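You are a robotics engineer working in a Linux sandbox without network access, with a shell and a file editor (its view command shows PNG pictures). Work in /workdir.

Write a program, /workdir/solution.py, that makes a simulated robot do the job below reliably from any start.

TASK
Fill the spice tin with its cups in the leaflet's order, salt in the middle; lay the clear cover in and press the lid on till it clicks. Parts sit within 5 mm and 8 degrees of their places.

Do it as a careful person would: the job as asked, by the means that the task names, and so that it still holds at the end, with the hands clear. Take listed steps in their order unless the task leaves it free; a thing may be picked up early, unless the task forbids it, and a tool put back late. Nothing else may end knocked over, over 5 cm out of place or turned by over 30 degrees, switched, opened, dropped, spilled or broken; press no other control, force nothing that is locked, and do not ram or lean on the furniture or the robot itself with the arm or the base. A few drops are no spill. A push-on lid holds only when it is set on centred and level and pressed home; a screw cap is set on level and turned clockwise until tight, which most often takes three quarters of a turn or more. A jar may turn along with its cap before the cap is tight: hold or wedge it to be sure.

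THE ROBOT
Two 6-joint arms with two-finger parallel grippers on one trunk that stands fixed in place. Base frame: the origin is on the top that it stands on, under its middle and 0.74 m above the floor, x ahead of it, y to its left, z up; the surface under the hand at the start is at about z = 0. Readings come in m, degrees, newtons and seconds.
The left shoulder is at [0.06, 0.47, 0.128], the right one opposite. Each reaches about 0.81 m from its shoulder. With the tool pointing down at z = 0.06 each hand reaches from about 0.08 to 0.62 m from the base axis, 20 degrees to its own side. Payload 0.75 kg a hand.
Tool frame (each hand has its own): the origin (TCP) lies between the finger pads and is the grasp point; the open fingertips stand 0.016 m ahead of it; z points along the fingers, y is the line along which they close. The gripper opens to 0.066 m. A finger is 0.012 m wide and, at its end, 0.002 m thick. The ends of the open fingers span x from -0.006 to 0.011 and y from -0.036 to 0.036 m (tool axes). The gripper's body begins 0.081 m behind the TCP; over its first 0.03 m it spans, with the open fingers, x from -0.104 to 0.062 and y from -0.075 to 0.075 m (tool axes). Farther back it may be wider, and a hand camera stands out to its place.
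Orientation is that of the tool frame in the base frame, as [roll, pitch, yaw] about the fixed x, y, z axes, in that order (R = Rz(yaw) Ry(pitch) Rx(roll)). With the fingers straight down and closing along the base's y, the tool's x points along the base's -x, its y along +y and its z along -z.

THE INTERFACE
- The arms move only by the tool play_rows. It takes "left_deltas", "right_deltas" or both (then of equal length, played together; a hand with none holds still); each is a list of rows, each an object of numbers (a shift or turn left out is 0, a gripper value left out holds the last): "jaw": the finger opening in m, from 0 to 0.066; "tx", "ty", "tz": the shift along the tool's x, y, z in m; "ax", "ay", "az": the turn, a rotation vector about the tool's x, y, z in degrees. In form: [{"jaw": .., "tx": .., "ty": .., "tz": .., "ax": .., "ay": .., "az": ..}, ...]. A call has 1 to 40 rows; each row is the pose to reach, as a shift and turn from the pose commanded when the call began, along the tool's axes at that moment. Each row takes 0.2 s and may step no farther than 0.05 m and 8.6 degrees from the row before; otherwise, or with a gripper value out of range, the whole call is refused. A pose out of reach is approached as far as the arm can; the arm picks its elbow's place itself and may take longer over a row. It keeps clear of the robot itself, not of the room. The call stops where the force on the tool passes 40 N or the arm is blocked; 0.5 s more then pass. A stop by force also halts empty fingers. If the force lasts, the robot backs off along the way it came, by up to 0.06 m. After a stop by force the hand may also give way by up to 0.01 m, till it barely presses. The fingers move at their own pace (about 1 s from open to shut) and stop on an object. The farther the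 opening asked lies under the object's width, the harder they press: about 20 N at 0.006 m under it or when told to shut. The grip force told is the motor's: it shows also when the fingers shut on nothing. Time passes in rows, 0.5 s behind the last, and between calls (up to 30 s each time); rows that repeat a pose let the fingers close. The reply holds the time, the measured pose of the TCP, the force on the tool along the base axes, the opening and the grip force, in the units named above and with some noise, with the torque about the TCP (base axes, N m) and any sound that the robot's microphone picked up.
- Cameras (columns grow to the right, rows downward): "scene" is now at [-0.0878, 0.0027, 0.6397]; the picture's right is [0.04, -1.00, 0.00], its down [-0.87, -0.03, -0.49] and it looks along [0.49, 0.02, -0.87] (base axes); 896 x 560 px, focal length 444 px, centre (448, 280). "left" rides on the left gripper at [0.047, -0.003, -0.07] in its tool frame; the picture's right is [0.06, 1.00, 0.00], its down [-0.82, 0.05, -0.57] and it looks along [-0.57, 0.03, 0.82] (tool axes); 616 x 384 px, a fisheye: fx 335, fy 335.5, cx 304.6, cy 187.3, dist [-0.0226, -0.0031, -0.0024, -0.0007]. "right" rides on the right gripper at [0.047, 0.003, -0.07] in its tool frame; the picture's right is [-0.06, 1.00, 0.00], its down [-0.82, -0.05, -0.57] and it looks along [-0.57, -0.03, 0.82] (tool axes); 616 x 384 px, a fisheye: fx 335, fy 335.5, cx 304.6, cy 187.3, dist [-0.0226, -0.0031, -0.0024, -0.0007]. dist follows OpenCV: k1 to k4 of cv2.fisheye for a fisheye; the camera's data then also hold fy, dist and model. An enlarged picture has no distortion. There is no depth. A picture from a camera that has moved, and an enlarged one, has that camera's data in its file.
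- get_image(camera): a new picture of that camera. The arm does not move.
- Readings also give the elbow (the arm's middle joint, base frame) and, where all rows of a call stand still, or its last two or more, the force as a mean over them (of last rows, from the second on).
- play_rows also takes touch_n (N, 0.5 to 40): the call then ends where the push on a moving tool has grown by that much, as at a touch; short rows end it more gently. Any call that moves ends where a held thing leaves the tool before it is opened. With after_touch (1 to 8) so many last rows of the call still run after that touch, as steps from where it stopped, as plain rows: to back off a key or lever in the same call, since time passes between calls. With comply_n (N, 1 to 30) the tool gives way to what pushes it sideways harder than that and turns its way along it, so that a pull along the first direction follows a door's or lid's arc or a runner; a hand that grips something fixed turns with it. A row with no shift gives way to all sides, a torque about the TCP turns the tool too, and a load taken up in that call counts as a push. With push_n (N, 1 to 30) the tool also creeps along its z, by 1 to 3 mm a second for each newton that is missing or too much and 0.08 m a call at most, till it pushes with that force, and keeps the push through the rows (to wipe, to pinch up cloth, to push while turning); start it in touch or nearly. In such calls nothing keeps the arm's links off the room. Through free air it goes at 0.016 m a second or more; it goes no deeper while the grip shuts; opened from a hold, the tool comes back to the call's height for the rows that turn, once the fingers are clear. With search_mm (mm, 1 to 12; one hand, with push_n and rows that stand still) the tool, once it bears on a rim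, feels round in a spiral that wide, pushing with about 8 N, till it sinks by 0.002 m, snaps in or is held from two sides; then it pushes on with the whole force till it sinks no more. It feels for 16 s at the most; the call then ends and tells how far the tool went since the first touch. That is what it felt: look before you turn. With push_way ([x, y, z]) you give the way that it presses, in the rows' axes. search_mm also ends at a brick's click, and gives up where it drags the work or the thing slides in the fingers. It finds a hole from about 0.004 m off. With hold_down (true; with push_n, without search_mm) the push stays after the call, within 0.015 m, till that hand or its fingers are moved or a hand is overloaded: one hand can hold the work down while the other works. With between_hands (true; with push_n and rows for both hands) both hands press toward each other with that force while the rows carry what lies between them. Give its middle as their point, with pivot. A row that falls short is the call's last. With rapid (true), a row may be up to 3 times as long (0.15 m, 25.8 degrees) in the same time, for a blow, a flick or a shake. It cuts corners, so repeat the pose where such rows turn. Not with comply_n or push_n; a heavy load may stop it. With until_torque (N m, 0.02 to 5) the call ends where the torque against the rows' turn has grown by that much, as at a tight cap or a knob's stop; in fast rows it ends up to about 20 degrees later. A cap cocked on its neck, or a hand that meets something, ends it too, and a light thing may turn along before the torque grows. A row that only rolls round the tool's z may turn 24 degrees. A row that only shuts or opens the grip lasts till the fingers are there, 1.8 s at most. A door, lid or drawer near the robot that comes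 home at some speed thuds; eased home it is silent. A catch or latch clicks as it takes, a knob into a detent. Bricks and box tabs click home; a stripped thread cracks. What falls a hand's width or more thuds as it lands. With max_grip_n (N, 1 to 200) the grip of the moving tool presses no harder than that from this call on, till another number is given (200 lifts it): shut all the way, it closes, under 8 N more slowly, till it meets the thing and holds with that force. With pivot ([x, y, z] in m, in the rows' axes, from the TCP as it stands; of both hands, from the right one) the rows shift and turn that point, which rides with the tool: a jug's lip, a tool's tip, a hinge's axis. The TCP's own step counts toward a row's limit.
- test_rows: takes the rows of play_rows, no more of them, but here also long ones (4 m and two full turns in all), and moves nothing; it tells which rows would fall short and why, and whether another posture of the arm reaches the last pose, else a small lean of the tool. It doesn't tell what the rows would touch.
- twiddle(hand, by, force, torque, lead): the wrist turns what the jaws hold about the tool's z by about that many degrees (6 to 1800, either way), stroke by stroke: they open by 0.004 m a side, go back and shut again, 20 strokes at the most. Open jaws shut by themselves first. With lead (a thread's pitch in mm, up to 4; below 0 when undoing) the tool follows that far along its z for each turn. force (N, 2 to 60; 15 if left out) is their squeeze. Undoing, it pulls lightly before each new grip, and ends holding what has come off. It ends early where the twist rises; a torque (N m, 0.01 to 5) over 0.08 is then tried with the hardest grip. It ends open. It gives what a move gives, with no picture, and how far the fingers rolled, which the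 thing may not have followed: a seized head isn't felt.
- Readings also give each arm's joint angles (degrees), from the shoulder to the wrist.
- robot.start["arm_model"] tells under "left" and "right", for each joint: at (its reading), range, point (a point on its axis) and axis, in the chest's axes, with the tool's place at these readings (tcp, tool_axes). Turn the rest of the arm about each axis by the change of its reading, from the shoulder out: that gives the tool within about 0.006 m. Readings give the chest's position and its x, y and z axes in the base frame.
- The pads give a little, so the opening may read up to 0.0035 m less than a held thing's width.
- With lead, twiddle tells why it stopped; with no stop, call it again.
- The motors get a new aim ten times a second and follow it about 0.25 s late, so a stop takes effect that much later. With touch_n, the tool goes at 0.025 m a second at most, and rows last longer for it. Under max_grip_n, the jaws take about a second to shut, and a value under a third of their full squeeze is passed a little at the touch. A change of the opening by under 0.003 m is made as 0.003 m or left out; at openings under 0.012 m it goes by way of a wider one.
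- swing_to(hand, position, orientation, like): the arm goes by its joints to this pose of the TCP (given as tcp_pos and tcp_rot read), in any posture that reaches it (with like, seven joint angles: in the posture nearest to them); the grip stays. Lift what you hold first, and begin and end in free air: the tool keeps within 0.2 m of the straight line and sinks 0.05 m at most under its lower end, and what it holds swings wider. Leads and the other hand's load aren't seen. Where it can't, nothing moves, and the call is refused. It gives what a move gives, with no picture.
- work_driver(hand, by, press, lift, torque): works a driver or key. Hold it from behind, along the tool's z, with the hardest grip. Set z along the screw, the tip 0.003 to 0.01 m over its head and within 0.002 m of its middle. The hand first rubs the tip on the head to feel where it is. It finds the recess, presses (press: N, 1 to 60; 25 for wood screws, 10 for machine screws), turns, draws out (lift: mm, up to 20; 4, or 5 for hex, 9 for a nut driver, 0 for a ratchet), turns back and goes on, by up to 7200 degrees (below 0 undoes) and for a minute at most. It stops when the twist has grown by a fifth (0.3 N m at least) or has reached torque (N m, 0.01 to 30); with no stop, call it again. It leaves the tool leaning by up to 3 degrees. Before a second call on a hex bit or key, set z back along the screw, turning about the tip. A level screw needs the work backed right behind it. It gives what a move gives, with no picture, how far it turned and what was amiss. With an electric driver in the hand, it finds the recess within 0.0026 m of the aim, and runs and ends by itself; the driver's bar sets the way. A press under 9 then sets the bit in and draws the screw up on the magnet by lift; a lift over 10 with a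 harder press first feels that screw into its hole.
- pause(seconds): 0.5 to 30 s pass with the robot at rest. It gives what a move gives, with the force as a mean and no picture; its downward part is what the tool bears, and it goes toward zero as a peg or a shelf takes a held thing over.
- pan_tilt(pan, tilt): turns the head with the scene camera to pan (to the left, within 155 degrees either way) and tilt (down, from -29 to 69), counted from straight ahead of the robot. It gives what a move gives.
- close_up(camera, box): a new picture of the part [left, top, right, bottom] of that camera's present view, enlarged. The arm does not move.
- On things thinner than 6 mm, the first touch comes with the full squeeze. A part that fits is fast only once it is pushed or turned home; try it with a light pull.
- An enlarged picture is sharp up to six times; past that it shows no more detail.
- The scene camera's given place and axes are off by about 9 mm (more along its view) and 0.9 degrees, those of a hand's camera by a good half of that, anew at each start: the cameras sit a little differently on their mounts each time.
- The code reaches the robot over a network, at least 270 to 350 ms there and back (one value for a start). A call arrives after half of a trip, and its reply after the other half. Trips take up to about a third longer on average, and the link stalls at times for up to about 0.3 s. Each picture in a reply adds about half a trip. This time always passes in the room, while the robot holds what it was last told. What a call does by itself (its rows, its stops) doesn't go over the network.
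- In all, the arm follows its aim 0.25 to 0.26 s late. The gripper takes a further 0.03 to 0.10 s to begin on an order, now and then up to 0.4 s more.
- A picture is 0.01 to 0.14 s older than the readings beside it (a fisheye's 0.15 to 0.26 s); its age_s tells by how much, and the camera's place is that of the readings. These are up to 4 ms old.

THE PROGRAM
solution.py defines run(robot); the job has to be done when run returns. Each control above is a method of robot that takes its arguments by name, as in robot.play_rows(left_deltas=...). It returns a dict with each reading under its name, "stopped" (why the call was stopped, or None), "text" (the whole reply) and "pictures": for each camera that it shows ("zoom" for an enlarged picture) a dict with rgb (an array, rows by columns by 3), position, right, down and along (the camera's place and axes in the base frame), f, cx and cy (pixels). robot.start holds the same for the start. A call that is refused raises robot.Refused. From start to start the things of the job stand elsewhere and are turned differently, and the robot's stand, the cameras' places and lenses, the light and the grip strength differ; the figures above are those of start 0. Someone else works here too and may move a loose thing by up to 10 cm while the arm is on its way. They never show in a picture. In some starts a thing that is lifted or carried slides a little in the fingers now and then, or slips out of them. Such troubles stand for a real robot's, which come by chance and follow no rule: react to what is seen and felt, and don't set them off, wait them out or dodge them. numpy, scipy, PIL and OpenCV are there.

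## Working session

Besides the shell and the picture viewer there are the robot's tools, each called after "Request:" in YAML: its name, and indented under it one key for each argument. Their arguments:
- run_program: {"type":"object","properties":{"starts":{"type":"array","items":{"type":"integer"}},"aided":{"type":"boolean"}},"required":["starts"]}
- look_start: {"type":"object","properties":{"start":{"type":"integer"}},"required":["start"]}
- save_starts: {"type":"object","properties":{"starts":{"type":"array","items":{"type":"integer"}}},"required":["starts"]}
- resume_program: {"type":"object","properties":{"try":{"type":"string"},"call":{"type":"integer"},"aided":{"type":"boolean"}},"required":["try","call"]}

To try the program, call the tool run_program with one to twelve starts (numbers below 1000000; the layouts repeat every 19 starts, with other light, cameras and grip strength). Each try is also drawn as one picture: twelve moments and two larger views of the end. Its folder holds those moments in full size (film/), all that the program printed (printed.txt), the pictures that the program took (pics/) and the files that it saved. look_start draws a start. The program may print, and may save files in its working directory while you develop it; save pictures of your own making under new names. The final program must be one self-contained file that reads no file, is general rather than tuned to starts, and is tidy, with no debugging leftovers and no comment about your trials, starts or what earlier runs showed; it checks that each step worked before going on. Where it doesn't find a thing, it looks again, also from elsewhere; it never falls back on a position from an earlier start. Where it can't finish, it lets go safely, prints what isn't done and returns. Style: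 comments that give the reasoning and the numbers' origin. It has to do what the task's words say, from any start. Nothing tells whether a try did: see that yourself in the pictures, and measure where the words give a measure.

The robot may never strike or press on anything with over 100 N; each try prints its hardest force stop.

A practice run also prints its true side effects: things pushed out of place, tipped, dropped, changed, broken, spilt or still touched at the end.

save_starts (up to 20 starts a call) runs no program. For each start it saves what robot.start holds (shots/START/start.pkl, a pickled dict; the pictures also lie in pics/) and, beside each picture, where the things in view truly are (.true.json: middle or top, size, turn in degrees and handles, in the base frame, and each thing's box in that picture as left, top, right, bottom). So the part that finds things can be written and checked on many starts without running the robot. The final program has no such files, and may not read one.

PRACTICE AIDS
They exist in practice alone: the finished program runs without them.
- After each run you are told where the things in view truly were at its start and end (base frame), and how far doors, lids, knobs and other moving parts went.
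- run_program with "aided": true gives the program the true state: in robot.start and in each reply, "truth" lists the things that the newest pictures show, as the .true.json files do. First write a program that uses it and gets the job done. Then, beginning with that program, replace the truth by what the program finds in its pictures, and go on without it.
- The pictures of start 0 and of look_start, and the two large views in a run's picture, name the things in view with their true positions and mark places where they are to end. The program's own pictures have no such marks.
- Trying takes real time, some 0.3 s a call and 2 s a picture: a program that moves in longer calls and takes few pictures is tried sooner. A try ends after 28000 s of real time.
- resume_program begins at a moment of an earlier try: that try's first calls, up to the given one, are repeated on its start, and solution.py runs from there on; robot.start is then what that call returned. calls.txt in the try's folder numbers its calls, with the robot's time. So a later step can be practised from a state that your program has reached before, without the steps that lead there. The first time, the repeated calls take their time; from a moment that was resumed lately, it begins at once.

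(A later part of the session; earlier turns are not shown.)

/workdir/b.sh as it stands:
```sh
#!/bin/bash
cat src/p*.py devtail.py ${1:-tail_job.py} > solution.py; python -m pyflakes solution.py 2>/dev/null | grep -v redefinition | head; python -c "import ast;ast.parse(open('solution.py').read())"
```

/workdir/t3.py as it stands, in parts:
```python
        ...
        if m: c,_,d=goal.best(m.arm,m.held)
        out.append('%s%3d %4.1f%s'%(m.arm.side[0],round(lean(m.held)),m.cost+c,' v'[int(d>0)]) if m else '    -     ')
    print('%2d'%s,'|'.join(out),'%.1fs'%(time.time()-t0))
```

```bash
cd /workdir; cat dev.py | head -60; ./b.sh; time python t3.py
```

```text
import json,glob,sys,time,pickle,os
from PIL import Image
for f in sorted(glob.glob('/workdir/src/p[0-9]*.py')): exec(compile(open(f).read(),f,'exec'))
from mont import mont
np.set_printoptions(precision=4,suppress=True,linewidth=200)
def loadpic(f):
    p=json.load(open(f.replace('.png','.json'))); p={k:(np.array(v) if isinstance(v,list) else v) for k,v in p.items()}
    p['rgb']=np.array(Image.open(f).convert('RGB')); return p
def truth_of(s):
    T={}
    for f in glob.glob(f'/workdir/shots/{s%19}/pics/*.true.json'):
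        for t in json.load(open(f))['things']: T[t['name']]=t
    return T
def draw(view,outl,img=None,col=(0,255,0)):
    img=np.nan_to_num(view.image).astype(np.uint8) if img is None else img
    for sg in (-1,1):
        for u in view.project(outl.points+sg*outl.half):
            if 0<=u[0]<img.shape[1]-1 and 0<=u[1]<img.shape[0]-1: img[int(round(u[1])),int(round(u[0]))]=col
    return img
def picfiles(run): return sorted((f for f in glob.glob(f'{run}/pics/*.png') if not os.path.basename(f).startswith('000')),key=lambda f:int(os.path.basename(f).split('_')[0]))
def picfile(run,tag):
    D=pickle.load(open(f'{run}/dev.pkl','rb')); fs=picfiles(run)
    tags=['%03d'%(c[0]+sum(d[1]=='pan_tilt' for d in D['calls'][:c[0]])) for c in D['calls'] if c[1] in('get_image','close_up')]
    return fs[tags.index(tag.split('_')[0])]
def replay(run,i,show=True):
    D=pickle.load(open(f'{run}/dev.pkl','rb')) if isinstance(run,str) else run
    F=D['fits'][i]; p=loadpic(picfile(run,F['tag'])); v=View(p,F['place'])
    m=np.unpackbits(F['mask'])[:v.image[...,0].size].reshape(v.image.shape[:2])>0
    raw=p['rgb'].copy(); raw[m]=raw[m]//2+[60,0,60]; v.image[m]=np.nan
    O=Outline(*F['outline']); img=draw(v,O,raw,(255,0,0)); img=draw(v,O.moved(F['motion']),img)
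    return v,O,F,img
def fits(run,tag):
    D=pickle.load(open(f'{run}/dev.pkl','rb')); return [i for i,F in enumerate(D['fits']) if F['tag'].startswith(tag)]
def show(run,tags,cols=2,scale=1.0):
    ims=[]
    for t in tags:
        img=None
        for i in fits(run,t):
            v,O,F,im=replay(run,i)
            img=im if img is None else draw(v,O.moved(F['motion']),img)
        ims.append(img if img is not None else picfile(run,t))
    mont(ims,'pics/a.png',cols,scale)
class Fake:
    """replays a run's scene pictures: close_up gives the recorded one with the nearest box"""
    Refused=KeyError
    def __init__(s,run,first=0,last=10**9):
        s.D=pickle.load(open(run+'/dev.pkl','rb')); s.start=pickle.load(open('/workdir/shots/0/start.pkl','rb'))
        fs=picfiles(run)
        cs=[c for c in s.D['calls'] if c[1] in('get_image','close_up')]
        s.recs=[(c,f) for c,f in zip(cs,fs) if first<=c[0]<=last and c[2]['camera']=='scene']
    def pan_tilt(s,**k): pass
    def get_image(s,camera): return dict(pictures={camera:loadpic([f for c,f in s.recs if c[1]=='get_image'][0])})
    def close_up(s,camera,box):
        c,f=min(((c,f) for c,f in s.recs if c[1]=='close_up'),key=lambda e:norm(np.subtract(e[0][2]['box'],box)))
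        s.last=f; return dict(pictures=dict(zoom=loadpic(f)))
def true_part(T,n): return [v for k,v in T.items() if n in k and (n!='tin' or 'round' in k)][0]
def drop_cases(pat='runs/024*'):
    out=[]
    for r in sorted(glob.glob(pat)):
        D=pickle.load(open(r+'/dev.pkl','rb'))
 0 r 10  0.3 |r 20  0.7 |r 30  3.9v|l 20  3.4v|r  5  4.8v|l 20  4.9v|l 10  6.5v|l  0  2.4 |r  5  0.1  9.2s
 1 r 25  2.6 |r 35  3.1 |r 10  4.1v|l  0  4.8v|l 30  4.0v|l 30  4.8v|l 10  7.5v|l  0  2.7 |r 10  0.2  11.2s
 2 r 15  0.5 |r 25  1.2 |l 20  3.1 |l 30  4.4v|l 35  3.9 |l 10  4.1v|l  0  5.1v|l  0  2.0 |r 15  0.5  9.4s
 3 r-15  1.1 |r 10  0.2 |r 20  3.3v|l 25  3.4 |r-20  3.3 |r 25  4.5 |r 30  9.1v|l 10  3.8 |r  0  0.0  8.6s
 4 r-20  1.5 |r 10  0.2 |r 20  3.3v|l 20  3.0v|r -5  3.4v|l 10  4.4v|l  0  5.6v|l  0  2.0 |r  0  0.0  10.5s
 5 r-15  1.3 |r 15  0.4 |r 20  3.3v|l 25  3.4 |r-20  3.3 |r 30  5.3v|r 30  9.1v|l 10  3.8 |r  0  0.0  8.3s
 6 r  5  0.1 |r 15  1.0 |r 30  3.9v|l 20  3.0v|r 10  5.8v|l 10  4.6v|l  0  5.5v|l  0  2.4 |r  5  0.1  9.8s
 7 r  0  0.0 |r 10  0.3 |r 20  3.3v|l 30  3.7v|r-20  3.3 |r 35  4.7 |r 30  9.1v|l 10  3.8 |r  0  0.0  8.1s
 8 r  0  0.0 |r 10  0.2 |r 20  3.2v|l 30  3.8v|r-20  3.2 |r 30  5.2v|r 30  8.8v|l 10  3.9 |r  0  0.0  8.9s
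 9 r  0  0.4 |r 10  0.3 |r 20  3.3v|l 25  3.4 |r-20  3.3 |r 30  5.3v|r 30  9.1v|l 10  3.8 |r  0  0.0  7.6s
10 r  0  0.0 |r 10  0.2 |r 20  3.1v|l 25  3.0 |r -5  3.6v|l 15  6.8v|r 30  8.9v|l  5  2.9 |r  0  0.0  8.5s
11 r 10  0.3 |r 35  2.0 |l 20  3.0 |l  0  4.1v|r 25 13.6v|l 10  4.1v|l-20  8.7v|l  0  2.0 |r 10  0.3  9.1s
12 r  0  0.2 |r 10  0.3 |r 20  3.3v|l 25  3.4 |r-20  3.3 |r-15  3.7v|r 30  9.1v|l 10  3.8 |r  0  0.0  9.7s
13 r  0  0.6 |r 25  1.0 |r 20  3.5v|l 35  4.6 |r -5  3.6v|l 10  4.2v|l  0  5.6v|l  0  2.0 |r  0  0.0  10.4s
14 r  0  0.0 |r 10  0.2 |r 20  3.3v|l 25  3.4 |r-20  3.3 |r 35  4.8 |r 30  9.1v|l 10  3.8 |r  0  0.0  9.0s
15 r-15  1.2 |r 10  0.2 |r 25  2.5 |l 25  3.0 |r-20  2.7 |r 25  3.8 |r 30  9.1v|l 15  3.8 |r  0  0.0  9.5s
16 r 20  0.8 |r 30  1.4 |r 20  3.5v|l 20  3.0v|r -5  3.6v|l-15  3.6v|l  0  5.6v|l  0  2.0 |r  0  0.0  10.5s
17 r  0  0.1 |r 15  0.6 |r 20  3.3v|l 30  3.8v|r-20  3.3 |r 35  5.2 |r 30  9.1v|l 10  3.8 |r  0  0.0  10.2s
18 r-10  0.8 |r 10  0.9 |r 20  3.3v|l 30  3.8v|r-20  3.3 |l 30 15.2v|r 30  9.1v|l 10  3.8 |r  0  0.0  8.8s
real	2m57.781s
user	2m53.095s
sys	0m4.799s
```

```bash
cd /workdir; sed -i 's/round(lean(m.held)),m.cost+c,/round(lean(m.held)),m.cost,/' t3.py; time python t3.py
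```

```text
 0 r 10  0.2 |r 20  0.4 |r 30  2.5v|l 20  2.5v|r  5  3.1v|l 20  3.0v|l 10  4.2v|l  0  1.2 |r  5  0.1  8.9s
 1 r 25  2.2 |r 35  2.4 |r 10  2.4v|l  0  3.0v|l 30  2.6v|l 30  3.1v|l 10  4.5v|l  0  1.4 |r 10  0.2  10.7s
 2 r 15  0.3 |r 25  0.8 |l 20  2.3 |l 30  3.0v|l 35  3.0 |l 10  2.3v|l  0  3.4v|l  0  1.0 |r 15  0.3  10.6s
 3 r-15  1.0 |r 10  0.1 |r 20  2.0v|l 25  2.4 |r-20  2.6 |r 25  3.1 |r 30  6.0v|l 10  1.9 |r  0  0.0  9.0s
 4 r-20  1.2 |r 10  0.1 |r 20  2.0v|l 20  2.1v|r -5  2.5v|l 10  2.5v|l  0  3.6v|l  0  1.0 |r  0  0.0  9.4s
 5 r-15  1.1 |r 15  0.3 |r 20  2.0v|l 25  2.4 |r-20  2.6 |r 30  3.2v|r 30  6.0v|l 10  1.9 |r  0  0.0  8.0s
 6 r  5  0.0 |r 15  0.8 |r 30  2.5v|l 20  2.1v|r 10  3.2v|l 10  2.9v|l  0  3.9v|l  0  1.2 |r  5  0.1  9.7s
 7 r  0  0.0 |r 10  0.2 |r 20  2.0v|l 30  2.3v|r-20  2.6 |r 35  3.3 |r 30  6.0v|l 10  1.9 |r  0  0.0  8.4s
 8 r  0  0.0 |r 10  0.1 |r 20  2.0v|l 30  2.4v|r-20  2.5 |r 30  3.2v|r 30  5.7v|l 10  2.0 |r  0  0.0  10.0s
 9 r  0  0.4 |r 10  0.2 |r 20  2.0v|l 25  2.4 |r-20  2.6 |r 30  3.2v|r 30  6.0v|l 10  1.9 |r  0  0.0  8.9s
10 r  0  0.0 |r 10  0.1 |r 20  1.9v|l 25  2.2 |r -5  2.7v|l 15  4.2v|r 30  5.8v|l  5  1.5 |r  0  0.0  8.5s
11 r 10  0.2 |r 35  1.3 |l 20  2.2 |l  0  2.5v|r 25  8.6v|l 10  2.3v|l-20  6.0v|l  0  1.0 |r 10  0.2  8.8s
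12 r  0  0.2 |r 10  0.3 |r 20  2.0v|l 25  2.4 |r-20  2.6 |r-15  2.9v|r 30  6.0v|l 10  1.9 |r  0  0.0  9.2s
13 r  0  0.6 |r 25  0.6 |r 20  2.1v|l 35  3.7 |r -5  2.6v|l 10  2.3v|l  0  3.6v|l  0  1.0 |r  0  0.0  9.3s
14 r  0  0.0 |r 10  0.1 |r 20  2.0v|l 25  2.4 |r-20  2.6 |r 35  3.4 |r 30  6.0v|l 10  1.9 |r  0  0.0  9.3s
15 r-15  1.0 |r 10  0.1 |r 25  1.9 |l 25  2.2 |r-20  2.2 |r 25  2.7 |r 30  5.7v|l 15  2.0 |r  0  0.0  9.2s
16 r 20  0.6 |r 30  0.9 |r 20  2.1v|l 20  2.1v|r -5  2.6v|l-15  2.6v|l  0  3.6v|l  0  1.0 |r  0  0.0  9.1s
17 r  0  0.1 |r 15  0.4 |r 20  2.0v|l 30  2.4v|r-20  2.6 |r 35  3.8 |r 30  6.0v|l 10  1.9 |r  0  0.0  8.6s
18 r-10  0.7 |r 10  0.9 |r 20  2.0v|l 30  2.4v|r-20  2.6 |l 30  8.7v|r 30  6.0v|l 10  1.9 |r  0  0.0  8.2s
real	2m54.342s
user	2m50.265s
sys	0m4.186s
```

Request:
run_program:
  starts: [53,54,55,56,57,58,59,60,61,62,63,64]
  aided: true

```text
start 53: the program ran to its end; ended at 586 s after 350 calls; force stops 0; side effects: none; picture: runs/027_start53/film.png
truly, at the start (base frame, m): round spice tin middle [0.315, -0.06, 0.043], turned -91.0 degrees; salt cup middle [0.21, -0.385, 0.031], turned -7.0 degrees; turmeric cup middle [0.193, 0.265, 0.027], turned -90.0 degrees; chilli cup middle [0.472, -0.061, 0.031], turned -91.0 degrees; oregano cup middle [0.245, -0.215, 0.031], turned -145.0 degrees; coriander cup middle [0.462, 0.025, 0.031], turned 171.0 degrees; peppercorn cup middle [0.228, 0.111, 0.031], turned 24.0 degrees; cumin cup middle [0.472, -0.149, 0.031], turned -91.0 degrees; clear cover middle [0.411, 0.171, 0.021], turned -91.0 degrees; spice tin lid middle [0.406, -0.293, 0.029], turned -91.0 degrees; dark wooden board middle [0.36, -0.06, 0.006], turned -91.0 degrees; spice tin leaflet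 middle [0.631, -0.068, 0.133], turned -91.0 degrees; red napkin middle [0.356, 0.435, 0.021], its own corners [[0.315, 0.455, 0.001], [0.341, 0.335, 0.003], [0.331, 0.495, 0.03], [0.366, 0.523, 0.001]], 20% lying open
truly, at the end (base frame, m): round spice tin middle [0.316, -0.06, 0.043], turned -90.0 degrees; salt cup middle [0.315, -0.059, 0.035], turned 89.0 degrees; turmeric cup middle [0.365, -0.091, 0.035], turned 21.0 degrees; chilli cup middle [0.365, -0.031, 0.035], turned -114.0 degrees; oregano cup middle [0.316, 0.0, 0.035], turned -66.0 degrees; coriander cup middle [0.265, -0.029, 0.035], turned -118.0 degrees; peppercorn cup middle [0.263, -0.088, 0.035], turned 105.0 degrees; cumin cup middle [0.313, -0.118, 0.035], turned -146.0 degrees; clear cover middle [0.316, -0.06, 0.063], turned -61.0 degrees; spice tin lid middle [0.316, -0.06, 0.084], turned -56.0 degrees; red napkin middle [0.356, 0.435, 0.021], its own corners [[0.315, 0.455, 0.001], [0.341, 0.335, 0.003], [0.331, 0.495, 0.03], [0.366, 0.523, 0.001]], 20% lying open; red tape gun middle [0.159, 0.716, 0.029], turned 10.0 degrees
t=6 Trouble: the board was not found
t=13 Trouble: the board was not found
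t=20 Trouble: the board was not found
t=28 Trouble: the board was not found
t=585 Done: the cups, the cover and the lid are in their places.

start 54: the program ran to its end; ended at 45 s after 27 calls; force stops 0; side effects: none; picture: runs/027_start54/film.png
truly, at the start (base frame, m): round spice tin middle [0.27, -0.005, 0.043], turned -90.0 degrees; salt cup middle [0.143, -0.254, 0.026], turned 19.0 degrees; turmeric cup middle [0.117, 0.205, 0.019], turned 155.0 degrees; chilli cup middle [0.427, -0.005, 0.031], turned -90.0 degrees; oregano cup middle [0.145, -0.152, 0.027], turned -70.0 degrees; coriander cup middle [0.427, 0.083, 0.031], turned -90.0 degrees; peppercorn cup middle [0.198, 0.314, 0.031], turned 124.0 degrees; cumin cup middle [0.427, -0.093, 0.031], turned -90.0 degrees; clear cover middle [0.363, 0.227, 0.021], turned -90.0 degrees; spice tin lid middle [0.363, -0.237, 0.029], turned -90.0 degrees; dark wooden board middle [0.315, -0.005, 0.006], turned -90.0 degrees; spice tin leaflet middle [0.579, -0.069, 0.133], turned -91.0 degrees; red napkin middle [0.306, 0.485, 0.021], its own corners [[0.265, 0.505, 0.001], [0.291, 0.385, 0.003], [0.281, 0.545, 0.03], [0.316, 0.573, 0.001]], 20% lying open
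truly, at the end (base frame, m): round spice tin middle [0.27, -0.005, 0.043], turned -90.0 degrees; salt cup middle [0.143, -0.254, 0.026], turned 19.0 degrees; turmeric cup middle [0.117, 0.205, 0.019], turned 155.0 degrees; chilli cup middle [0.427, -0.005, 0.031], turned -90.0 degrees; oregano cup middle [0.145, -0.152, 0.027], turned -70.0 degrees; coriander cup middle [0.427, 0.083, 0.031], turned -90.0 degrees; peppercorn cup middle [0.198, 0.314, 0.031], turned 124.0 degrees; cumin cup middle [0.427, -0.093, 0.031], turned -90.0 degrees; clear cover middle [0.363, 0.227, 0.021], turned -90.0 degrees; spice tin lid middle [0.363, -0.237, 0.029], turned -90.0 degrees; red napkin middle [0.306, 0.485, 0.021], its own corners [[0.265, 0.505, 0.001], [0.291, 0.385, 0.003], [0.281, 0.545, 0.03], [0.316, 0.573, 0.001]], 20% lying open; red tape gun middle [0.109, 0.766, 0.029], turned 10.0 degrees
t=6 Trouble: the board was not found
t=14 Trouble: the board was not found
t=23 Trouble: the board was not found
t=31 Trouble: the board was not found
t=39 Trouble: the board was not found
t=45 Not done: filling the tin, laying the cover in, pressing the lid on

start 55: the program ran to its end; ended at 42 s after 27 calls; force stops 0; side effects: none; picture: runs/027_start55/film.png
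truly, at the start (base frame, m): round spice tin middle [0.32, -0.055, 0.043], turned -90.0 degrees; salt cup middle [0.229, -0.359, 0.031], turned 87.0 degrees; turmeric cup middle [0.175, 0.045, 0.019], turned 143.0 degrees; chilli cup middle [0.477, -0.055, 0.031], turned -90.0 degrees; oregano cup middle [0.165, -0.095, 0.019], turned 11.0 degrees; coriander cup middle [0.477, 0.033, 0.031], turned -90.0 degrees; peppercorn cup middle [0.161, 0.148, 0.019], turned 65.0 degrees; cumin cup middle [0.477, -0.143, 0.031], turned -90.0 degrees; clear cover middle [0.333, 0.197, 0.021], turned 1.0 degrees; spice tin lid middle [0.413, -0.287, 0.029], turned -90.0 degrees; dark wooden board middle [0.365, -0.055, 0.006], turned -90.0 degrees; spice tin leaflet middle [0.632, -0.022, 0.133], turned -90.0 degrees; red napkin middle [0.356, 0.435, 0.021], its own corners [[0.315, 0.456, 0.001], [0.341, 0.335, 0.003], [0.331, 0.495, 0.03], [0.366, 0.523, 0.001]], 20% lying open
truly, at the end (base frame, m): round spice tin middle [0.32, -0.055, 0.043], turned -90.0 degrees; salt cup middle [0.229, -0.359, 0.031], turned 87.0 degrees; turmeric cup middle [0.175, 0.045, 0.019], turned 143.0 degrees; chilli cup middle [0.477, -0.055, 0.031], turned -90.0 degrees; oregano cup middle [0.165, -0.095, 0.019], turned 11.0 degrees; coriander cup middle [0.477, 0.033, 0.031], turned -90.0 degrees; peppercorn cup middle [0.161, 0.148, 0.019], turned 65.0 degrees; cumin cup middle [0.477, -0.143, 0.031], turned -90.0 degrees; clear cover middle [0.333, 0.197, 0.021], turned 1.0 degrees; spice tin lid middle [0.413, -0.287, 0.029], turned -90.0 degrees; red napkin middle [0.356, 0.435, 0.021], its own corners [[0.315, 0.456, 0.001], [0.341, 0.335, 0.003], [0.331, 0.495, 0.03], [0.366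, 0.523, 0.001]], 20% lying open; red tape gun middle [0.159, 0.716, 0.029], turned 10.0 degrees
t=6 Trouble: the board was not found
t=13 Trouble: the board was not found
t=21 Trouble: the board was not found
t=29 Trouble: the board was not found
t=36 Trouble: the board was not found
t=42 Not done: filling the tin, laying the cover in, pressing the lid on

start 56: the program ran to its end; ended at 561 s after 332 calls; force stops 0; side effects: none; picture: runs/027_start56/film.png
truly, at the start (base frame, m): round spice tin middle [0.32, -0.055, 0.043], turned -90.0 degrees; salt cup middle [0.175, -0.073, 0.019], turned 95.0 degrees; turmeric cup middle [0.191, 0.253, 0.026], turned -100.0 degrees; chilli cup middle [0.477, -0.055, 0.031], turned -90.0 degrees; oregano cup middle [0.215, -0.342, 0.031], turned 135.0 degrees; coriander cup middle [0.477, 0.033, 0.031], turned -90.0 degrees; peppercorn cup middle [0.278, 0.301, 0.026], turned 16.0 degrees; cumin cup middle [0.477, -0.143, 0.031], turned -90.0 degrees; clear cover middle [0.413, 0.177, 0.021], turned -90.0 degrees; spice tin lid middle [0.413, -0.287, 0.029], turned -90.0 degrees; dark wooden board middle [0.365, -0.055, 0.006], turned -90.0 degrees; red napkin middle [0.356, 0.435, 0.021], its own corners [[0.315, 0.455, 0.001], [0.341, 0.335, 0.003], [0.331, 0.495, 0.03], [0.366, 0.523, 0.001]], 20% lying open; spice tin leaflet middle [0.628, -0.072, 0.133], turned -90.0 degrees
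truly, at the end (base frame, m): round spice tin middle [0.323, -0.055, 0.043], turned -90.0 degrees; salt cup middle [0.323, -0.055, 0.035], turned 96.0 degrees; turmeric cup middle [0.374, -0.085, 0.035], turned 5.0 degrees; chilli cup middle [0.373, -0.025, 0.035], turned -115.0 degrees; oregano cup middle [0.32, 0.003, 0.035], turned -45.0 degrees; coriander cup middle [0.271, -0.026, 0.035], turned -15.0 degrees; peppercorn cup middle [0.271, -0.084, 0.035], turned 174.0 degrees; cumin cup middle [0.325, -0.115, 0.035], turned -145.0 degrees; clear cover middle [0.323, -0.056, 0.063], turned -80.0 degrees; spice tin lid middle [0.323, -0.055, 0.084], turned -55.0 degrees; red napkin middle [0.356, 0.435, 0.021], its own corners [[0.315, 0.455, 0.001], [0.341, 0.335, 0.003], [0.331, 0.495, 0.03], [0.366, 0.523, 0.001]], 20% lying open; red tape gun middle [0.159, 0.716, 0.029], turned 10.0 degrees
t=6 Trouble: the board was not found
t=13 Trouble: the board was not found
t=560 Done: the cups, the cover and the lid are in their places.

start 57: the program ran to its end; ended at 623 s after 361 calls; force stops 0; side effects: none; picture: runs/027_start57/film.png
truly, at the start (base frame, m): round spice tin middle [0.32, -0.005, 0.043], turned -90.0 degrees; salt cup middle [0.186, -0.249, 0.025], turned 154.0 degrees; turmeric cup middle [0.223, 0.32, 0.031], turned 165.0 degrees; chilli cup middle [0.477, -0.005, 0.031], turned -90.0 degrees; oregano cup middle [0.196, -0.156, 0.027], turned 119.0 degrees; coriander cup middle [0.477, 0.083, 0.031], turned -90.0 degrees; peppercorn cup middle [0.198, 0.157, 0.027], turned 71.0 degrees; cumin cup middle [0.465, -0.084, 0.031], turned -13.0 degrees; clear cover middle [0.429, 0.279, 0.021], turned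 -90.0 degrees; spice tin lid middle [0.413, -0.237, 0.029], turned -90.0 degrees; dark wooden board middle [0.365, -0.005, 0.006], turned -90.0 degrees; red napkin middle [0.356, 0.485, 0.021], its own corners [[0.315, 0.505, 0.001], [0.341, 0.385, 0.003], [0.331, 0.545, 0.03], [0.366, 0.573, 0.001]], 20% lying open
truly, at the end (base frame, m): round spice tin middle [0.321, -0.004, 0.043], turned -90.0 degrees; salt cup middle [0.32, -0.004, 0.035], turned 10.0 degrees; turmeric cup middle [0.371, -0.036, 0.035], turned -120.0 degrees; chilli cup middle [0.373, 0.024, 0.035], turned -151.0 degrees; oregano cup middle [0.319, 0.053, 0.035], turned 54.0 degrees; coriander cup middle [0.269, 0.024, 0.035], turned 105.0 degrees; peppercorn cup middle [0.269, -0.035, 0.035], turned 50.0 degrees; cumin cup middle [0.32, -0.064, 0.035], turned -49.0 degrees; clear cover middle [0.322, -0.005, 0.063], turned -140.0 degrees; spice tin lid middle [0.321, -0.004, 0.084], turned -13.0 degrees; red napkin middle [0.356, 0.485, 0.021], its own corners [[0.315, 0.505, 0.001], [0.341, 0.385, 0.003], [0.331, 0.545, 0.03], [0.366, 0.573, 0.001]], 20% lying open; red tape gun middle [0.159, 0.766, 0.029], turned 10.0 degrees
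t=4 Trouble: the board was not found
t=12 Trouble: the board was not found
t=20 Trouble: the board was not found
t=28 Trouble: the board was not found
t=622 Done: the cups, the cover and the lid are in their places.

start 58: the program ran to its end; ended at 43 s after 27 calls; force stops 0; side effects: none; picture: runs/027_start58/film.png
truly, at the start (base frame, m): round spice tin middle [0.22, -0.005, 0.043], turned -90.0 degrees; salt cup middle [0.061, -0.161, 0.019], turned 135.0 degrees; turmeric cup middle [0.135, 0.282, 0.031], turned 87.0 degrees; chilli cup middle [0.377, -0.005, 0.031], turned -90.0 degrees; oregano cup middle [0.095, -0.303, 0.027], turned -176.0 degrees; coriander cup middle [0.377, 0.083, 0.031], turned -90.0 degrees; peppercorn cup middle [0.064, 0.153, 0.019], turned 12.0 degrees; cumin cup middle [0.377, -0.093, 0.031], turned -90.0 degrees; clear cover middle [0.313, 0.227, 0.021], turned -90.0 degrees; spice tin lid middle [0.277, -0.298, 0.029], turned -92.0 degrees; spice tin leaflet middle [0.525, -0.005, 0.133], turned -90.0 degrees; dark wooden board middle [0.265, -0.005, 0.006], turned -90.0 degrees; red napkin middle [0.256, 0.485, 0.021], its own corners [[0.215, 0.505, 0.001], [0.241, 0.385, 0.003], [0.231, 0.545, 0.03], [0.266, 0.573, 0.001]], 20% lying open
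truly, at the end (base frame, m): round spice tin middle [0.22, -0.005, 0.043], turned -90.0 degrees; salt cup middle [0.061, -0.161, 0.019], turned 135.0 degrees; turmeric cup middle [0.135, 0.282, 0.031], turned 87.0 degrees; chilli cup middle [0.377, -0.005, 0.031], turned -90.0 degrees; oregano cup middle [0.095, -0.303, 0.027], turned -176.0 degrees; coriander cup middle [0.377, 0.083, 0.031], turned -90.0 degrees; peppercorn cup middle [0.064, 0.153, 0.019], turned 12.0 degrees; cumin cup middle [0.377, -0.093, 0.031], turned -90.0 degrees; clear cover middle [0.313, 0.227, 0.021], turned -90.0 degrees; spice tin lid middle [0.277, -0.298, 0.029], turned -92.0 degrees; red napkin middle [0.256, 0.485, 0.021], its own corners [[0.215, 0.505, 0.001], [0.241, 0.385, 0.003], [0.231, 0.545, 0.03], [0.266, 0.573, 0.001]], 20% lying open; red tape gun middle [0.059, 0.766, 0.029], turned 10.0 degrees
t=6 Trouble: the board was not found
t=14 Trouble: the board was not found
t=21 Trouble: the board was not found
t=28 Trouble: the board was not found
t=36 Trouble: the board was not found
t=43 Not done: filling the tin, laying the cover in, pressing the lid on

start 59: the program ran to its end; ended at 43 s after 27 calls; force stops 0; side effects: none; picture: runs/027_start59/film.png
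truly, at the start (base frame, m): round spice tin middle [0.32, 0.045, 0.043], turned -90.0 degrees; salt cup middle [0.171, -0.2, 0.019], turned 16.0 degrees; turmeric cup middle [0.192, 0.328, 0.026], turned 36.0 degrees; chilli cup middle [0.474, 0.032, 0.031], turned 85.0 degrees; oregano cup middle [0.216, -0.112, 0.031], turned 53.0 degrees; coriander cup middle [0.477, 0.133, 0.031], turned -90.0 degrees; peppercorn cup middle [0.233, 0.22, 0.031], turned -14.0 degrees; cumin cup middle [0.477, -0.043, 0.031], turned -90.0 degrees; clear cover middle [0.413, 0.277, 0.021], turned -90.0 degrees; spice tin lid middle [0.413, -0.187, 0.029], turned -90.0 degrees; red napkin middle [0.356, 0.535, 0.021], its own corners [[0.315, 0.555, 0.001], [0.341, 0.435, 0.003], [0.331, 0.595, 0.03], [0.366, 0.623, 0.001]], 20% lying open
truly, at the end (base frame, m): round spice tin middle [0.32, 0.045, 0.043], turned -90.0 degrees; salt cup middle [0.171, -0.2, 0.019], turned 16.0 degrees; turmeric cup middle [0.192, 0.328, 0.026], turned 36.0 degrees; chilli cup middle [0.474, 0.032, 0.031], turned 85.0 degrees; oregano cup middle [0.216, -0.112, 0.031], turned 53.0 degrees; coriander cup middle [0.477, 0.133, 0.031], turned -90.0 degrees; peppercorn cup middle [0.233, 0.22, 0.031], turned -14.0 degrees; cumin cup middle [0.477, -0.043, 0.031], turned -90.0 degrees; clear cover middle [0.413, 0.277, 0.021], turned -90.0 degrees; spice tin lid middle [0.413, -0.187, 0.029], turned -90.0 degrees; red napkin middle [0.356, 0.535, 0.021], its own corners [[0.315, 0.555, 0.001], [0.341, 0.435, 0.003], [0.331, 0.595, 0.03], [0.366, 0.623, 0.001]], 20% lying open; red tape gun middle [0.159, 0.816, 0.029], turned 10.0 degrees
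t=4 Trouble: the board was not found
t=12 Trouble: the board was not found
t=19 Trouble: the board was not found
t=27 Trouble: the board was not found
t=35 Trouble: the board was not found
t=42 Not done: filling the tin, laying the cover in, pressing the lid on

start 60: the program ran to its end; ended at 534 s after 187 calls; force stops 0; side effects: none; picture: runs/027_start60/film.png
truly, at the start (base frame, m): round spice tin middle [0.32, -0.055, 0.043], turned -90.0 degrees; salt cup middle [0.172, -0.336, 0.019], turned 89.0 degrees; turmeric cup middle [0.163, 0.196, 0.019], turned 29.0 degrees; chilli cup middle [0.477, -0.055, 0.031], turned -90.0 degrees; oregano cup middle [0.22, -0.212, 0.031], turned 122.0 degrees; coriander cup middle [0.477, 0.033, 0.031], turned -90.0 degrees; peppercorn cup middle [0.163, 0.084, 0.019], turned 121.0 degrees; cumin cup middle [0.477, -0.143, 0.031], turned -90.0 degrees; clear cover middle [0.374, 0.21, 0.021], turned -171.0 degrees; spice tin lid middle [0.413, -0.287, 0.029], turned -90.0 degrees; dark wooden board middle [0.365, -0.055, 0.006], turned -90.0 degrees; spice tin leaflet middle [0.629, -0.069, 0.133], turned -90.0 degrees; red napkin middle [0.356, 0.435, 0.021], its own corners [[0.315, 0.455, 0.001], [0.341, 0.335, 0.003], [0.331, 0.495, 0.03], [0.366, 0.523, 0.001]], 20% lying open
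truly, at the end (base frame, m): round spice tin middle [0.32, -0.055, 0.043], turned -90.0 degrees; salt cup middle [0.106, -0.324, 0.028], turned 84.0 degrees; turmeric cup middle [0.163, 0.196, 0.019], turned 29.0 degrees; chilli cup middle [0.477, -0.055, 0.031], turned -90.0 degrees; oregano cup middle [0.22, -0.212, 0.031], turned 123.0 degrees; coriander cup middle [0.477, 0.033, 0.031], turned -90.0 degrees; peppercorn cup middle [0.163, 0.084, 0.019], turned 121.0 degrees; cumin cup middle [0.477, -0.143, 0.031], turned -90.0 degrees; clear cover middle [0.374, 0.21, 0.021], turned -171.0 degrees; spice tin lid middle [0.413, -0.287, 0.029], turned -90.0 degrees; red napkin middle [0.356, 0.435, 0.021], its own corners [[0.315, 0.455, 0.001], [0.341, 0.335, 0.003], [0.331, 0.495, 0.03], [0.366, 0.523, 0.001]], 20% lying open; red tape gun middle [0.159, 0.716, 0.029], turned 10.0 degrees
t=103 Trouble: the right arm was stopped in row 8 (right hand): the held thing left the tool; the commanded pose is now the measured one
t=113 Trouble: the board was not found
t=501 Trouble: the salt was not found
t=508 Trouble: the board was not found
t=515 Trouble: the board was not found
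t=522 Trouble: the board was not found
t=529 Trouble: the board was not found
t=534 Not done: filling the tin, laying the cover in, pressing the lid on

start 61: the program ran to its end; ended at 41 s after 27 calls; force stops 0; side effects: none; picture: runs/027_start61/film.png
truly, at the start (base frame, m): round spice tin middle [0.27, -0.005, 0.043], turned -90.0 degrees; salt cup middle [0.144, -0.311, 0.026], turned -161.0 degrees; turmeric cup middle [0.232, 0.189, 0.031], turned 174.0 degrees; chilli cup middle [0.427, -0.054, 0.031], turned -13.0 degrees; oregano cup middle [0.185, -0.224, 0.031], turned 89.0 degrees; coriander cup middle [0.427, 0.083, 0.031], turned -90.0 degrees; peppercorn cup middle [0.122, 0.247, 0.019], turned 33.0 degrees; cumin cup middle [0.4, -0.176, 0.031], turned -108.0 degrees; clear cover middle [0.363, 0.227, 0.021], turned -90.0 degrees; spice tin lid middle [0.342, -0.33, 0.029], turned -99.0 degrees; dark wooden board middle [0.315, -0.005, 0.006], turned -90.0 degrees; red napkin middle [0.306, 0.485, 0.021], its own corners [[0.265, 0.505, 0.001], [0.291, 0.385, 0.003], [0.281, 0.545, 0.03], [0.316, 0.573, 0.001]], 20% lying open; spice tin leaflet middle [0.575, -0.005, 0.133], turned -90.0 degrees
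truly, at the end (base frame, m): round spice tin middle [0.27, -0.005, 0.043], turned -90.0 degrees; salt cup middle [0.144, -0.311, 0.026], turned -161.0 degrees; turmeric cup middle [0.232, 0.189, 0.031], turned 174.0 degrees; chilli cup middle [0.427, -0.054, 0.031], turned -13.0 degrees; oregano cup middle [0.185, -0.224, 0.031], turned 89.0 degrees; coriander cup middle [0.427, 0.083, 0.031], turned -90.0 degrees; peppercorn cup middle [0.122, 0.247, 0.019], turned 33.0 degrees; cumin cup middle [0.4, -0.176, 0.031], turned -108.0 degrees; clear cover middle [0.363, 0.227, 0.021], turned -90.0 degrees; spice tin lid middle [0.342, -0.33, 0.029], turned -99.0 degrees; red napkin middle [0.306, 0.485, 0.021], its own corners [[0.265, 0.505, 0.001], [0.291, 0.385, 0.003], [0.281, 0.545, 0.03], [0.316, 0.573, 0.001]], 20% lying open; red tape gun middle [0.109, 0.766, 0.029], turned 10.0 degrees
t=6 Trouble: the board was not found
t=14 Trouble: the board was not found
t=21 Trouble: the board was not found
t=28 Trouble: the board was not found
t=36 Trouble: the board was not found
t=41 Not done: filling the tin, laying the cover in, pressing the lid on

start 62: the program ran to its end; ended at 44 s after 27 calls; force stops 0; side effects: none; picture: runs/027_start62/film.png
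truly, at the start (base frame, m): round spice tin middle [0.32, -0.055, 0.043], turned -90.0 degrees; salt cup middle [0.178, -0.345, 0.019], turned 102.0 degrees; turmeric cup middle [0.214, 0.249, 0.031], turned 5.0 degrees; chilli cup middle [0.477, -0.055, 0.031], turned -90.0 degrees; oregano cup middle [0.191, -0.209, 0.026], turned -108.0 degrees; coriander cup middle [0.477, 0.033, 0.031], turned -90.0 degrees; peppercorn cup middle [0.262, 0.135, 0.031], turned 22.0 degrees; cumin cup middle [0.477, -0.143, 0.031], turned -90.0 degrees; clear cover middle [0.413, 0.177, 0.021], turned -90.0 degrees; spice tin lid middle [0.413, -0.287, 0.029], turned -90.0 degrees; dark wooden board middle [0.365, -0.055, 0.006], turned -90.0 degrees; spice tin leaflet middle [0.625, -0.055, 0.133], turned -90.0 degrees; red napkin middle [0.356, 0.435, 0.021], its own corners [[0.315, 0.456, 0.001], [0.341, 0.335, 0.003], [0.331, 0.495, 0.03], [0.366, 0.523, 0.001]], 20% lying open
truly, at the end (base frame, m): round spice tin middle [0.32, -0.055, 0.043], turned -90.0 degrees; salt cup middle [0.178, -0.345, 0.019], turned 102.0 degrees; turmeric cup middle [0.214, 0.249, 0.031], turned 5.0 degrees; chilli cup middle [0.477, -0.055, 0.031], turned -90.0 degrees; oregano cup middle [0.191, -0.209, 0.026], turned -108.0 degrees; coriander cup middle [0.477, 0.033, 0.031], turned -90.0 degrees; peppercorn cup middle [0.262, 0.135, 0.031], turned 22.0 degrees; cumin cup middle [0.477, -0.143, 0.031], turned -90.0 degrees; clear cover middle [0.413, 0.177, 0.021], turned -90.0 degrees; spice tin lid middle [0.413, -0.287, 0.029], turned -90.0 degrees; red napkin middle [0.356, 0.435, 0.021], its own corners [[0.315, 0.456, 0.001], [0.341, 0.335, 0.003], [0.331, 0.495, 0.03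], [0.366, 0.523, 0.001]], 20% lying open; red tape gun middle [0.159, 0.716, 0.029], turned 10.0 degrees
t=6 Trouble: the board was not found
t=13 Trouble: the board was not found
t=21 Trouble: the board was not found
t=29 Trouble: the board was not found
t=37 Trouble: the board was not found
t=44 Not done: filling the tin, laying the cover in, pressing the lid on

start 63: the program ran to its end; ended at 575 s after 328 calls; force stops 0; side effects: none; picture: runs/027_start63/film.png
truly, at the start (base frame, m): round spice tin middle [0.32, -0.005, 0.043], turned -90.0 degrees; salt cup middle [0.17, -0.194, 0.019], turned -155.0 degrees; turmeric cup middle [0.242, 0.144, 0.031], turned 168.0 degrees; chilli cup middle [0.477, -0.005, 0.031], turned -90.0 degrees; oregano cup middle [0.194, -0.302, 0.027], turned -36.0 degrees; coriander cup middle [0.458, 0.087, 0.031], turned -180.0 degrees; peppercorn cup middle [0.168, 0.279, 0.019], turned -131.0 degrees; cumin cup middle [0.477, -0.093, 0.031], turned -90.0 degrees; clear cover middle [0.413, 0.227, 0.021], turned -90.0 degrees; spice tin lid middle [0.413, -0.237, 0.029], turned -90.0 degrees; dark wooden board middle [0.365, -0.005, 0.006], turned -90.0 degrees; spice tin leaflet middle [0.63, 0.01, 0.133], turned -90.0 degrees; red napkin middle [0.356, 0.485, 0.021], its own corners [[0.315, 0.505, 0.001], [0.341, 0.385, 0.003], [0.331, 0.545, 0.03], [0.366, 0.573, 0.001]], 20% lying open
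truly, at the end (base frame, m): round spice tin middle [0.321, -0.005, 0.043], turned -90.0 degrees; salt cup middle [0.321, -0.006, 0.035], turned 151.0 degrees; turmeric cup middle [0.372, -0.035, 0.035], turned -142.0 degrees; chilli cup middle [0.372, 0.025, 0.035], turned -159.0 degrees; oregano cup middle [0.319, 0.053, 0.035], turned -125.0 degrees; coriander cup middle [0.269, 0.024, 0.035], turned 15.0 degrees; peppercorn cup middle [0.269, -0.034, 0.035], turned -52.0 degrees; cumin cup middle [0.319, -0.065, 0.035], turned 126.0 degrees; clear cover middle [0.321, -0.005, 0.063], turned 10.0 degrees; spice tin lid middle [0.321, -0.005, 0.084], turned -20.0 degrees; red napkin middle [0.356, 0.485, 0.021], its own corners [[0.315, 0.505, 0.001], [0.341, 0.385, 0.003], [0.331, 0.545, 0.03], [0.366, 0.573, 0.001]], 20% lying open; red tape gun middle [0.159, 0.766, 0.029], turned 10.0 degrees
t=574 Done: the cups, the cover and the lid are in their places.

start 64: the program ran to its end; ended at 561 s after 322 calls; force stops 0; side effects: none; picture: runs/027_start64/film.png
truly, at the start (base frame, m): round spice tin middle [0.32, -0.055, 0.043], turned -90.0 degrees; salt cup middle [0.272, -0.38, 0.031], turned 66.0 degrees; turmeric cup middle [0.193, 0.247, 0.026], turned -65.0 degrees; chilli cup middle [0.477, -0.055, 0.031], turned -90.0 degrees; oregano cup middle [0.185, -0.204, 0.025], turned -163.0 degrees; coriander cup middle [0.477, 0.033, 0.031], turned -90.0 degrees; peppercorn cup middle [0.172, 0.121, 0.019], turned 72.0 degrees; cumin cup middle [0.477, -0.143, 0.031], turned -90.0 degrees; clear cover middle [0.411, 0.195, 0.021], turned 95.0 degrees; spice tin lid middle [0.413, -0.287, 0.029], turned -90.0 degrees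; dark wooden board middle [0.365, -0.055, 0.006], turned -90.0 degrees; red napkin middle [0.356, 0.435, 0.021], its own corners [[0.315, 0.456, 0.001], [0.341, 0.335, 0.003], [0.331, 0.495, 0.03], [0.366, 0.523, 0.001]], 20% lying open; spice tin leaflet middle [0.625, -0.055, 0.133], turned -90.0 degrees
truly, at the end (base frame, m): round spice tin middle [0.321, -0.054, 0.043], turned -90.0 degrees; salt cup middle [0.321, -0.053, 0.035], turned 47.0 degrees; turmeric cup middle [0.371, -0.084, 0.035], turned 41.0 degrees; chilli cup middle [0.373, -0.024, 0.035], turned -154.0 degrees; oregano cup middle [0.321, 0.005, 0.035], turned 151.0 degrees; coriander cup middle [0.269, -0.025, 0.035], turned -11.0 degrees; peppercorn cup middle [0.27, -0.083, 0.035], turned 127.0 degrees; cumin cup middle [0.319, -0.114, 0.035], turned -155.0 degrees; clear cover middle [0.321, -0.053, 0.063], turned 104.0 degrees; spice tin lid middle [0.321, -0.054, 0.084], turned -55.0 degrees; red napkin middle [0.356, 0.435, 0.021], its own corners [[0.315, 0.456, 0.001], [0.341, 0.335, 0.003], [0.331, 0.495, 0.03], [0.366, 0.523, 0.001]], 20% lying open; red tape gun middle [0.159, 0.716, 0.029], turned 10.0 degrees
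t=560 Done: the cups, the cover and the lid are in their places.
```

```bash
cd /workdir; grep -h "find_board" runs/027*/log.txt | cut -c1-150 | awk 'NR%3==0' | head -30; echo; grep -h "find_board" runs/025*/log.txt runs/026*/log.txt | cut -c1-150| head -12; diff <(sed -n '/def find_board/,/not found/p' old/src_025pre/p5_scene.py) <(sed -n '/def find_board/,/not found/p' src/p5_scene.py); diff old/src_025pre/p2_vision.py src/p2_vision.py
```

```text
   fit 017_scene find_board<work q 0.18 shift [-0.8  6.5  1.3] turn [0.  0.  0.3]
   fit 005_scene find_board<work q 0.16 shift [ 1.8  3.5 -0. ] turn [0.  0.  0.4]
   fit 023_scene find_board<work q 0.17 shift [ 0.9  1.5 -0.4] turn [0.  0.  0.4]
   fit 011_scene find_board<work q 0.19 shift [ 0.6  4.1 -0.6] turn [0.  0.  0.3]
   fit 029_scene find_board<work q 0.20 shift [ 0.5  6.5 -0.5] turn [0.  0.  0.3]
   fit 017_scene find_board<work q 0.68 shift [-2.5 -0.9  4. ] turn [0.  0.  0.3]
   fit 017_scene find_board<work q 0.11 shift [-0.1  2.   2.1] turn [0.  0.  0.2]
   fit 005_scene find_board<work q 0.18 shift [-0.3  4.5 -0.5] turn [ 0.   0.  -0.4]
   fit 023_scene find_board<work q 0.14 shift [-0.7  1.9  0.6] turn [ 0.   0.  -0.4]
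   fit 011_scene find_board<work q 0.18 shift [-0.3  0.8  0.4] turn [0. 0. 0.]
   fit 029_scene find_board<work q 0.17 shift [-0.   1.7 -0.1] turn [0. 0. 0.]
   fit 067_scene find_board<work q 0.70 shift [-2.4 15.   4. ] turn [0. 0. 0.]
   fit 185_scene find_board<work q 0.17 shift [-0.1 -3.9 -0.3] turn [0. 0. 0.]
   fit 011_scene find_board<work q 0.06 shift [ 0.2 -2.9 -0.8] turn [0.  0.  0.6]
   fit 029_scene find_board<work q 0.06 shift [ 0.3 -2.1 -1.1] turn [0.  0.  0.7]
   fit 017_scene find_board<work q 0.14 shift [-0.5  0.9  0.2] turn [ 0.  0. -0.]
   fit 005_scene find_board<work q 0.71 shift [-2.2 -2.2  4.2] turn [0.  0.  0.5]

   fit 005_scene find_board<work q 0.72 shift [-5.5 -1.7  4.6] turn [ 0.   0.  -0.4]
   fit 201_scene find_board<work q 0.78 shift [-4.1 -0.2  4.8] turn [0.  0.  0.6]
   fit 335_scene find_board<work q 0.86 shift [-5.5 -0.1  4.7] turn [ 0.   0.  -0.4]
   fit 384_scene find_board<work q 0.86 shift [-4.  -0.1  4.7] turn [0.  0.  0.6]
   fit 440_scene find_board<work q 0.86 shift [-5.5 -0.1  4.7] turn [ 0.   0.  -0.4]
   fit 488_scene find_board<work q 0.86 shift [-4.1 -0.1  4.8] turn [0.  0.  0.6]
   fit 534_scene find_board<work q 0.86 shift [-5.5 -0.1  4.7] turn [ 0.   0.  -0.4]
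   fit 005_scene find_board<work q 0.65 shift [-1.5 -0.9  4.1] turn [ 0.   0.  -0.1]
   fit 199_scene find_board<work q 0.75 shift [-3.1 -0.9  4.1] turn [ 0.   0.  -0.2]
   fit 394_scene find_board<work q 0.80 shift [-3.1 -0.9  4.2] turn [ 0.   0.  -0.2]
   fit 446_scene find_board<work q 0.80 shift [-3.1 -0.8  4.2] turn [ 0.   0.  -0.2]
   fit 498_scene find_board<work q 0.80 shift [-3.1 -0.8  4.3] turn [ 0.   0.  -0.2]
4c4
<         for place, which in top_view.peaks([board_outline().moved(T) for T in turns], 1):
---
>         for _, place, which in top_view.peaks([board_outline().moved(T) for T in turns], 1):
209c209
<         totals, counts = [0, 0], [0, 0]
---
>         totals, counts = np.zeros((2, *self.grid.shape[:2])), np.zeros(2)
221c221
<         means = np.array([total / count for total, count in zip(totals, counts)])
---
>         means = totals / np.maximum(counts, 1)[:, None, None]
225c225
<         """The best matches of any of the outlines, as (place, which outline)."""
---
>         """The best matches of any of the outlines, as (score, place, which outline)."""
230c230
<         return [(self.grid[cell], scores[:, cell[0], cell[1]].argmax()) for cell in cells]
---
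>         return [(best[cell], self.grid[cell], scores[:, cell[0], cell[1]].argmax()) for cell in cells]
239c239
<     for place, which in top_view.peaks([guess.outline(36) for guess in guesses], count):
---
>     for _, place, which in top_view.peaks([guess.outline(36) for guess in guesses], count):
249,256c249,255
< def search_fallen(view, shape, low, high, tin):
<     """Like search, for parts that may lie any way up, in the tin or on something."""
<     centre = np.r_[np.add(low[:2], high[:2]) / 2, 0.05]
<     top_view = TopView(view, np.array(low[:2]) - shape.radius, np.array(high[:2]) + shape.radius, centre[2])
<     axes = [Z] + (leaning([22], 8) + leaning([45, 68, 90], 16) if shape is CUP else leaning([10, 20, 30], 12))
<     guesses = [Part(shape, rise * Z + shape.height / 2 * axis, axis)
<                for rise in (-0.02, 0.005, 0.03) for axis in axes]
<     outlines = [guess.outline_from(view.eye - centre).only(slice(None, None, 3)) for guess in guesses]
---
> def search_fallen(view, shape, point, reach):
>     """Rough matches for a part that lies any way up within reach of a point, the best first."""
>     centre = np.r_[point[:2], 0.05]
>     top_view = TopView(view, centre - reach - shape.radius, centre + reach + shape.radius, centre[2])
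>     axes = leaning([10, 20, 30], 12)
>     if shape is CUP:    # most lie flat, and then look the same both ways round
>         axes = leaning([22], 8) + leaning([45, 68], 16) + leaning([90], 48)[:24]
258,263c257,261
<     for place, which in top_view.peaks(outlines, 20):
<         part = guesses[which].moved(pose(place))
<         for doubt in ((0.01, 8, 0.008), (0.005, 4, 0.003)):     # the silhouette changes with the pose
<             part, quality = fit_part(view, part, *doubt, tin)
<         found.append((quality, part))
<     return sorted(found, key=lambda entry: -entry[0])
---
>     for rise, axis in product((-0.02, 0.005, 0.03), [Z] + axes):
>         guess = Part(shape, rise * Z + shape.height / 2 * axis, axis)
>         outline = guess.outline_from(view.eye - centre).only(slice(None, None, 3))
>         found += [(score, guess.moved(pose(place))) for score, place, _ in top_view.peaks([outline], 3)]
>     return [part for _, part in sorted(found, key=lambda entry: -entry[0])]
```

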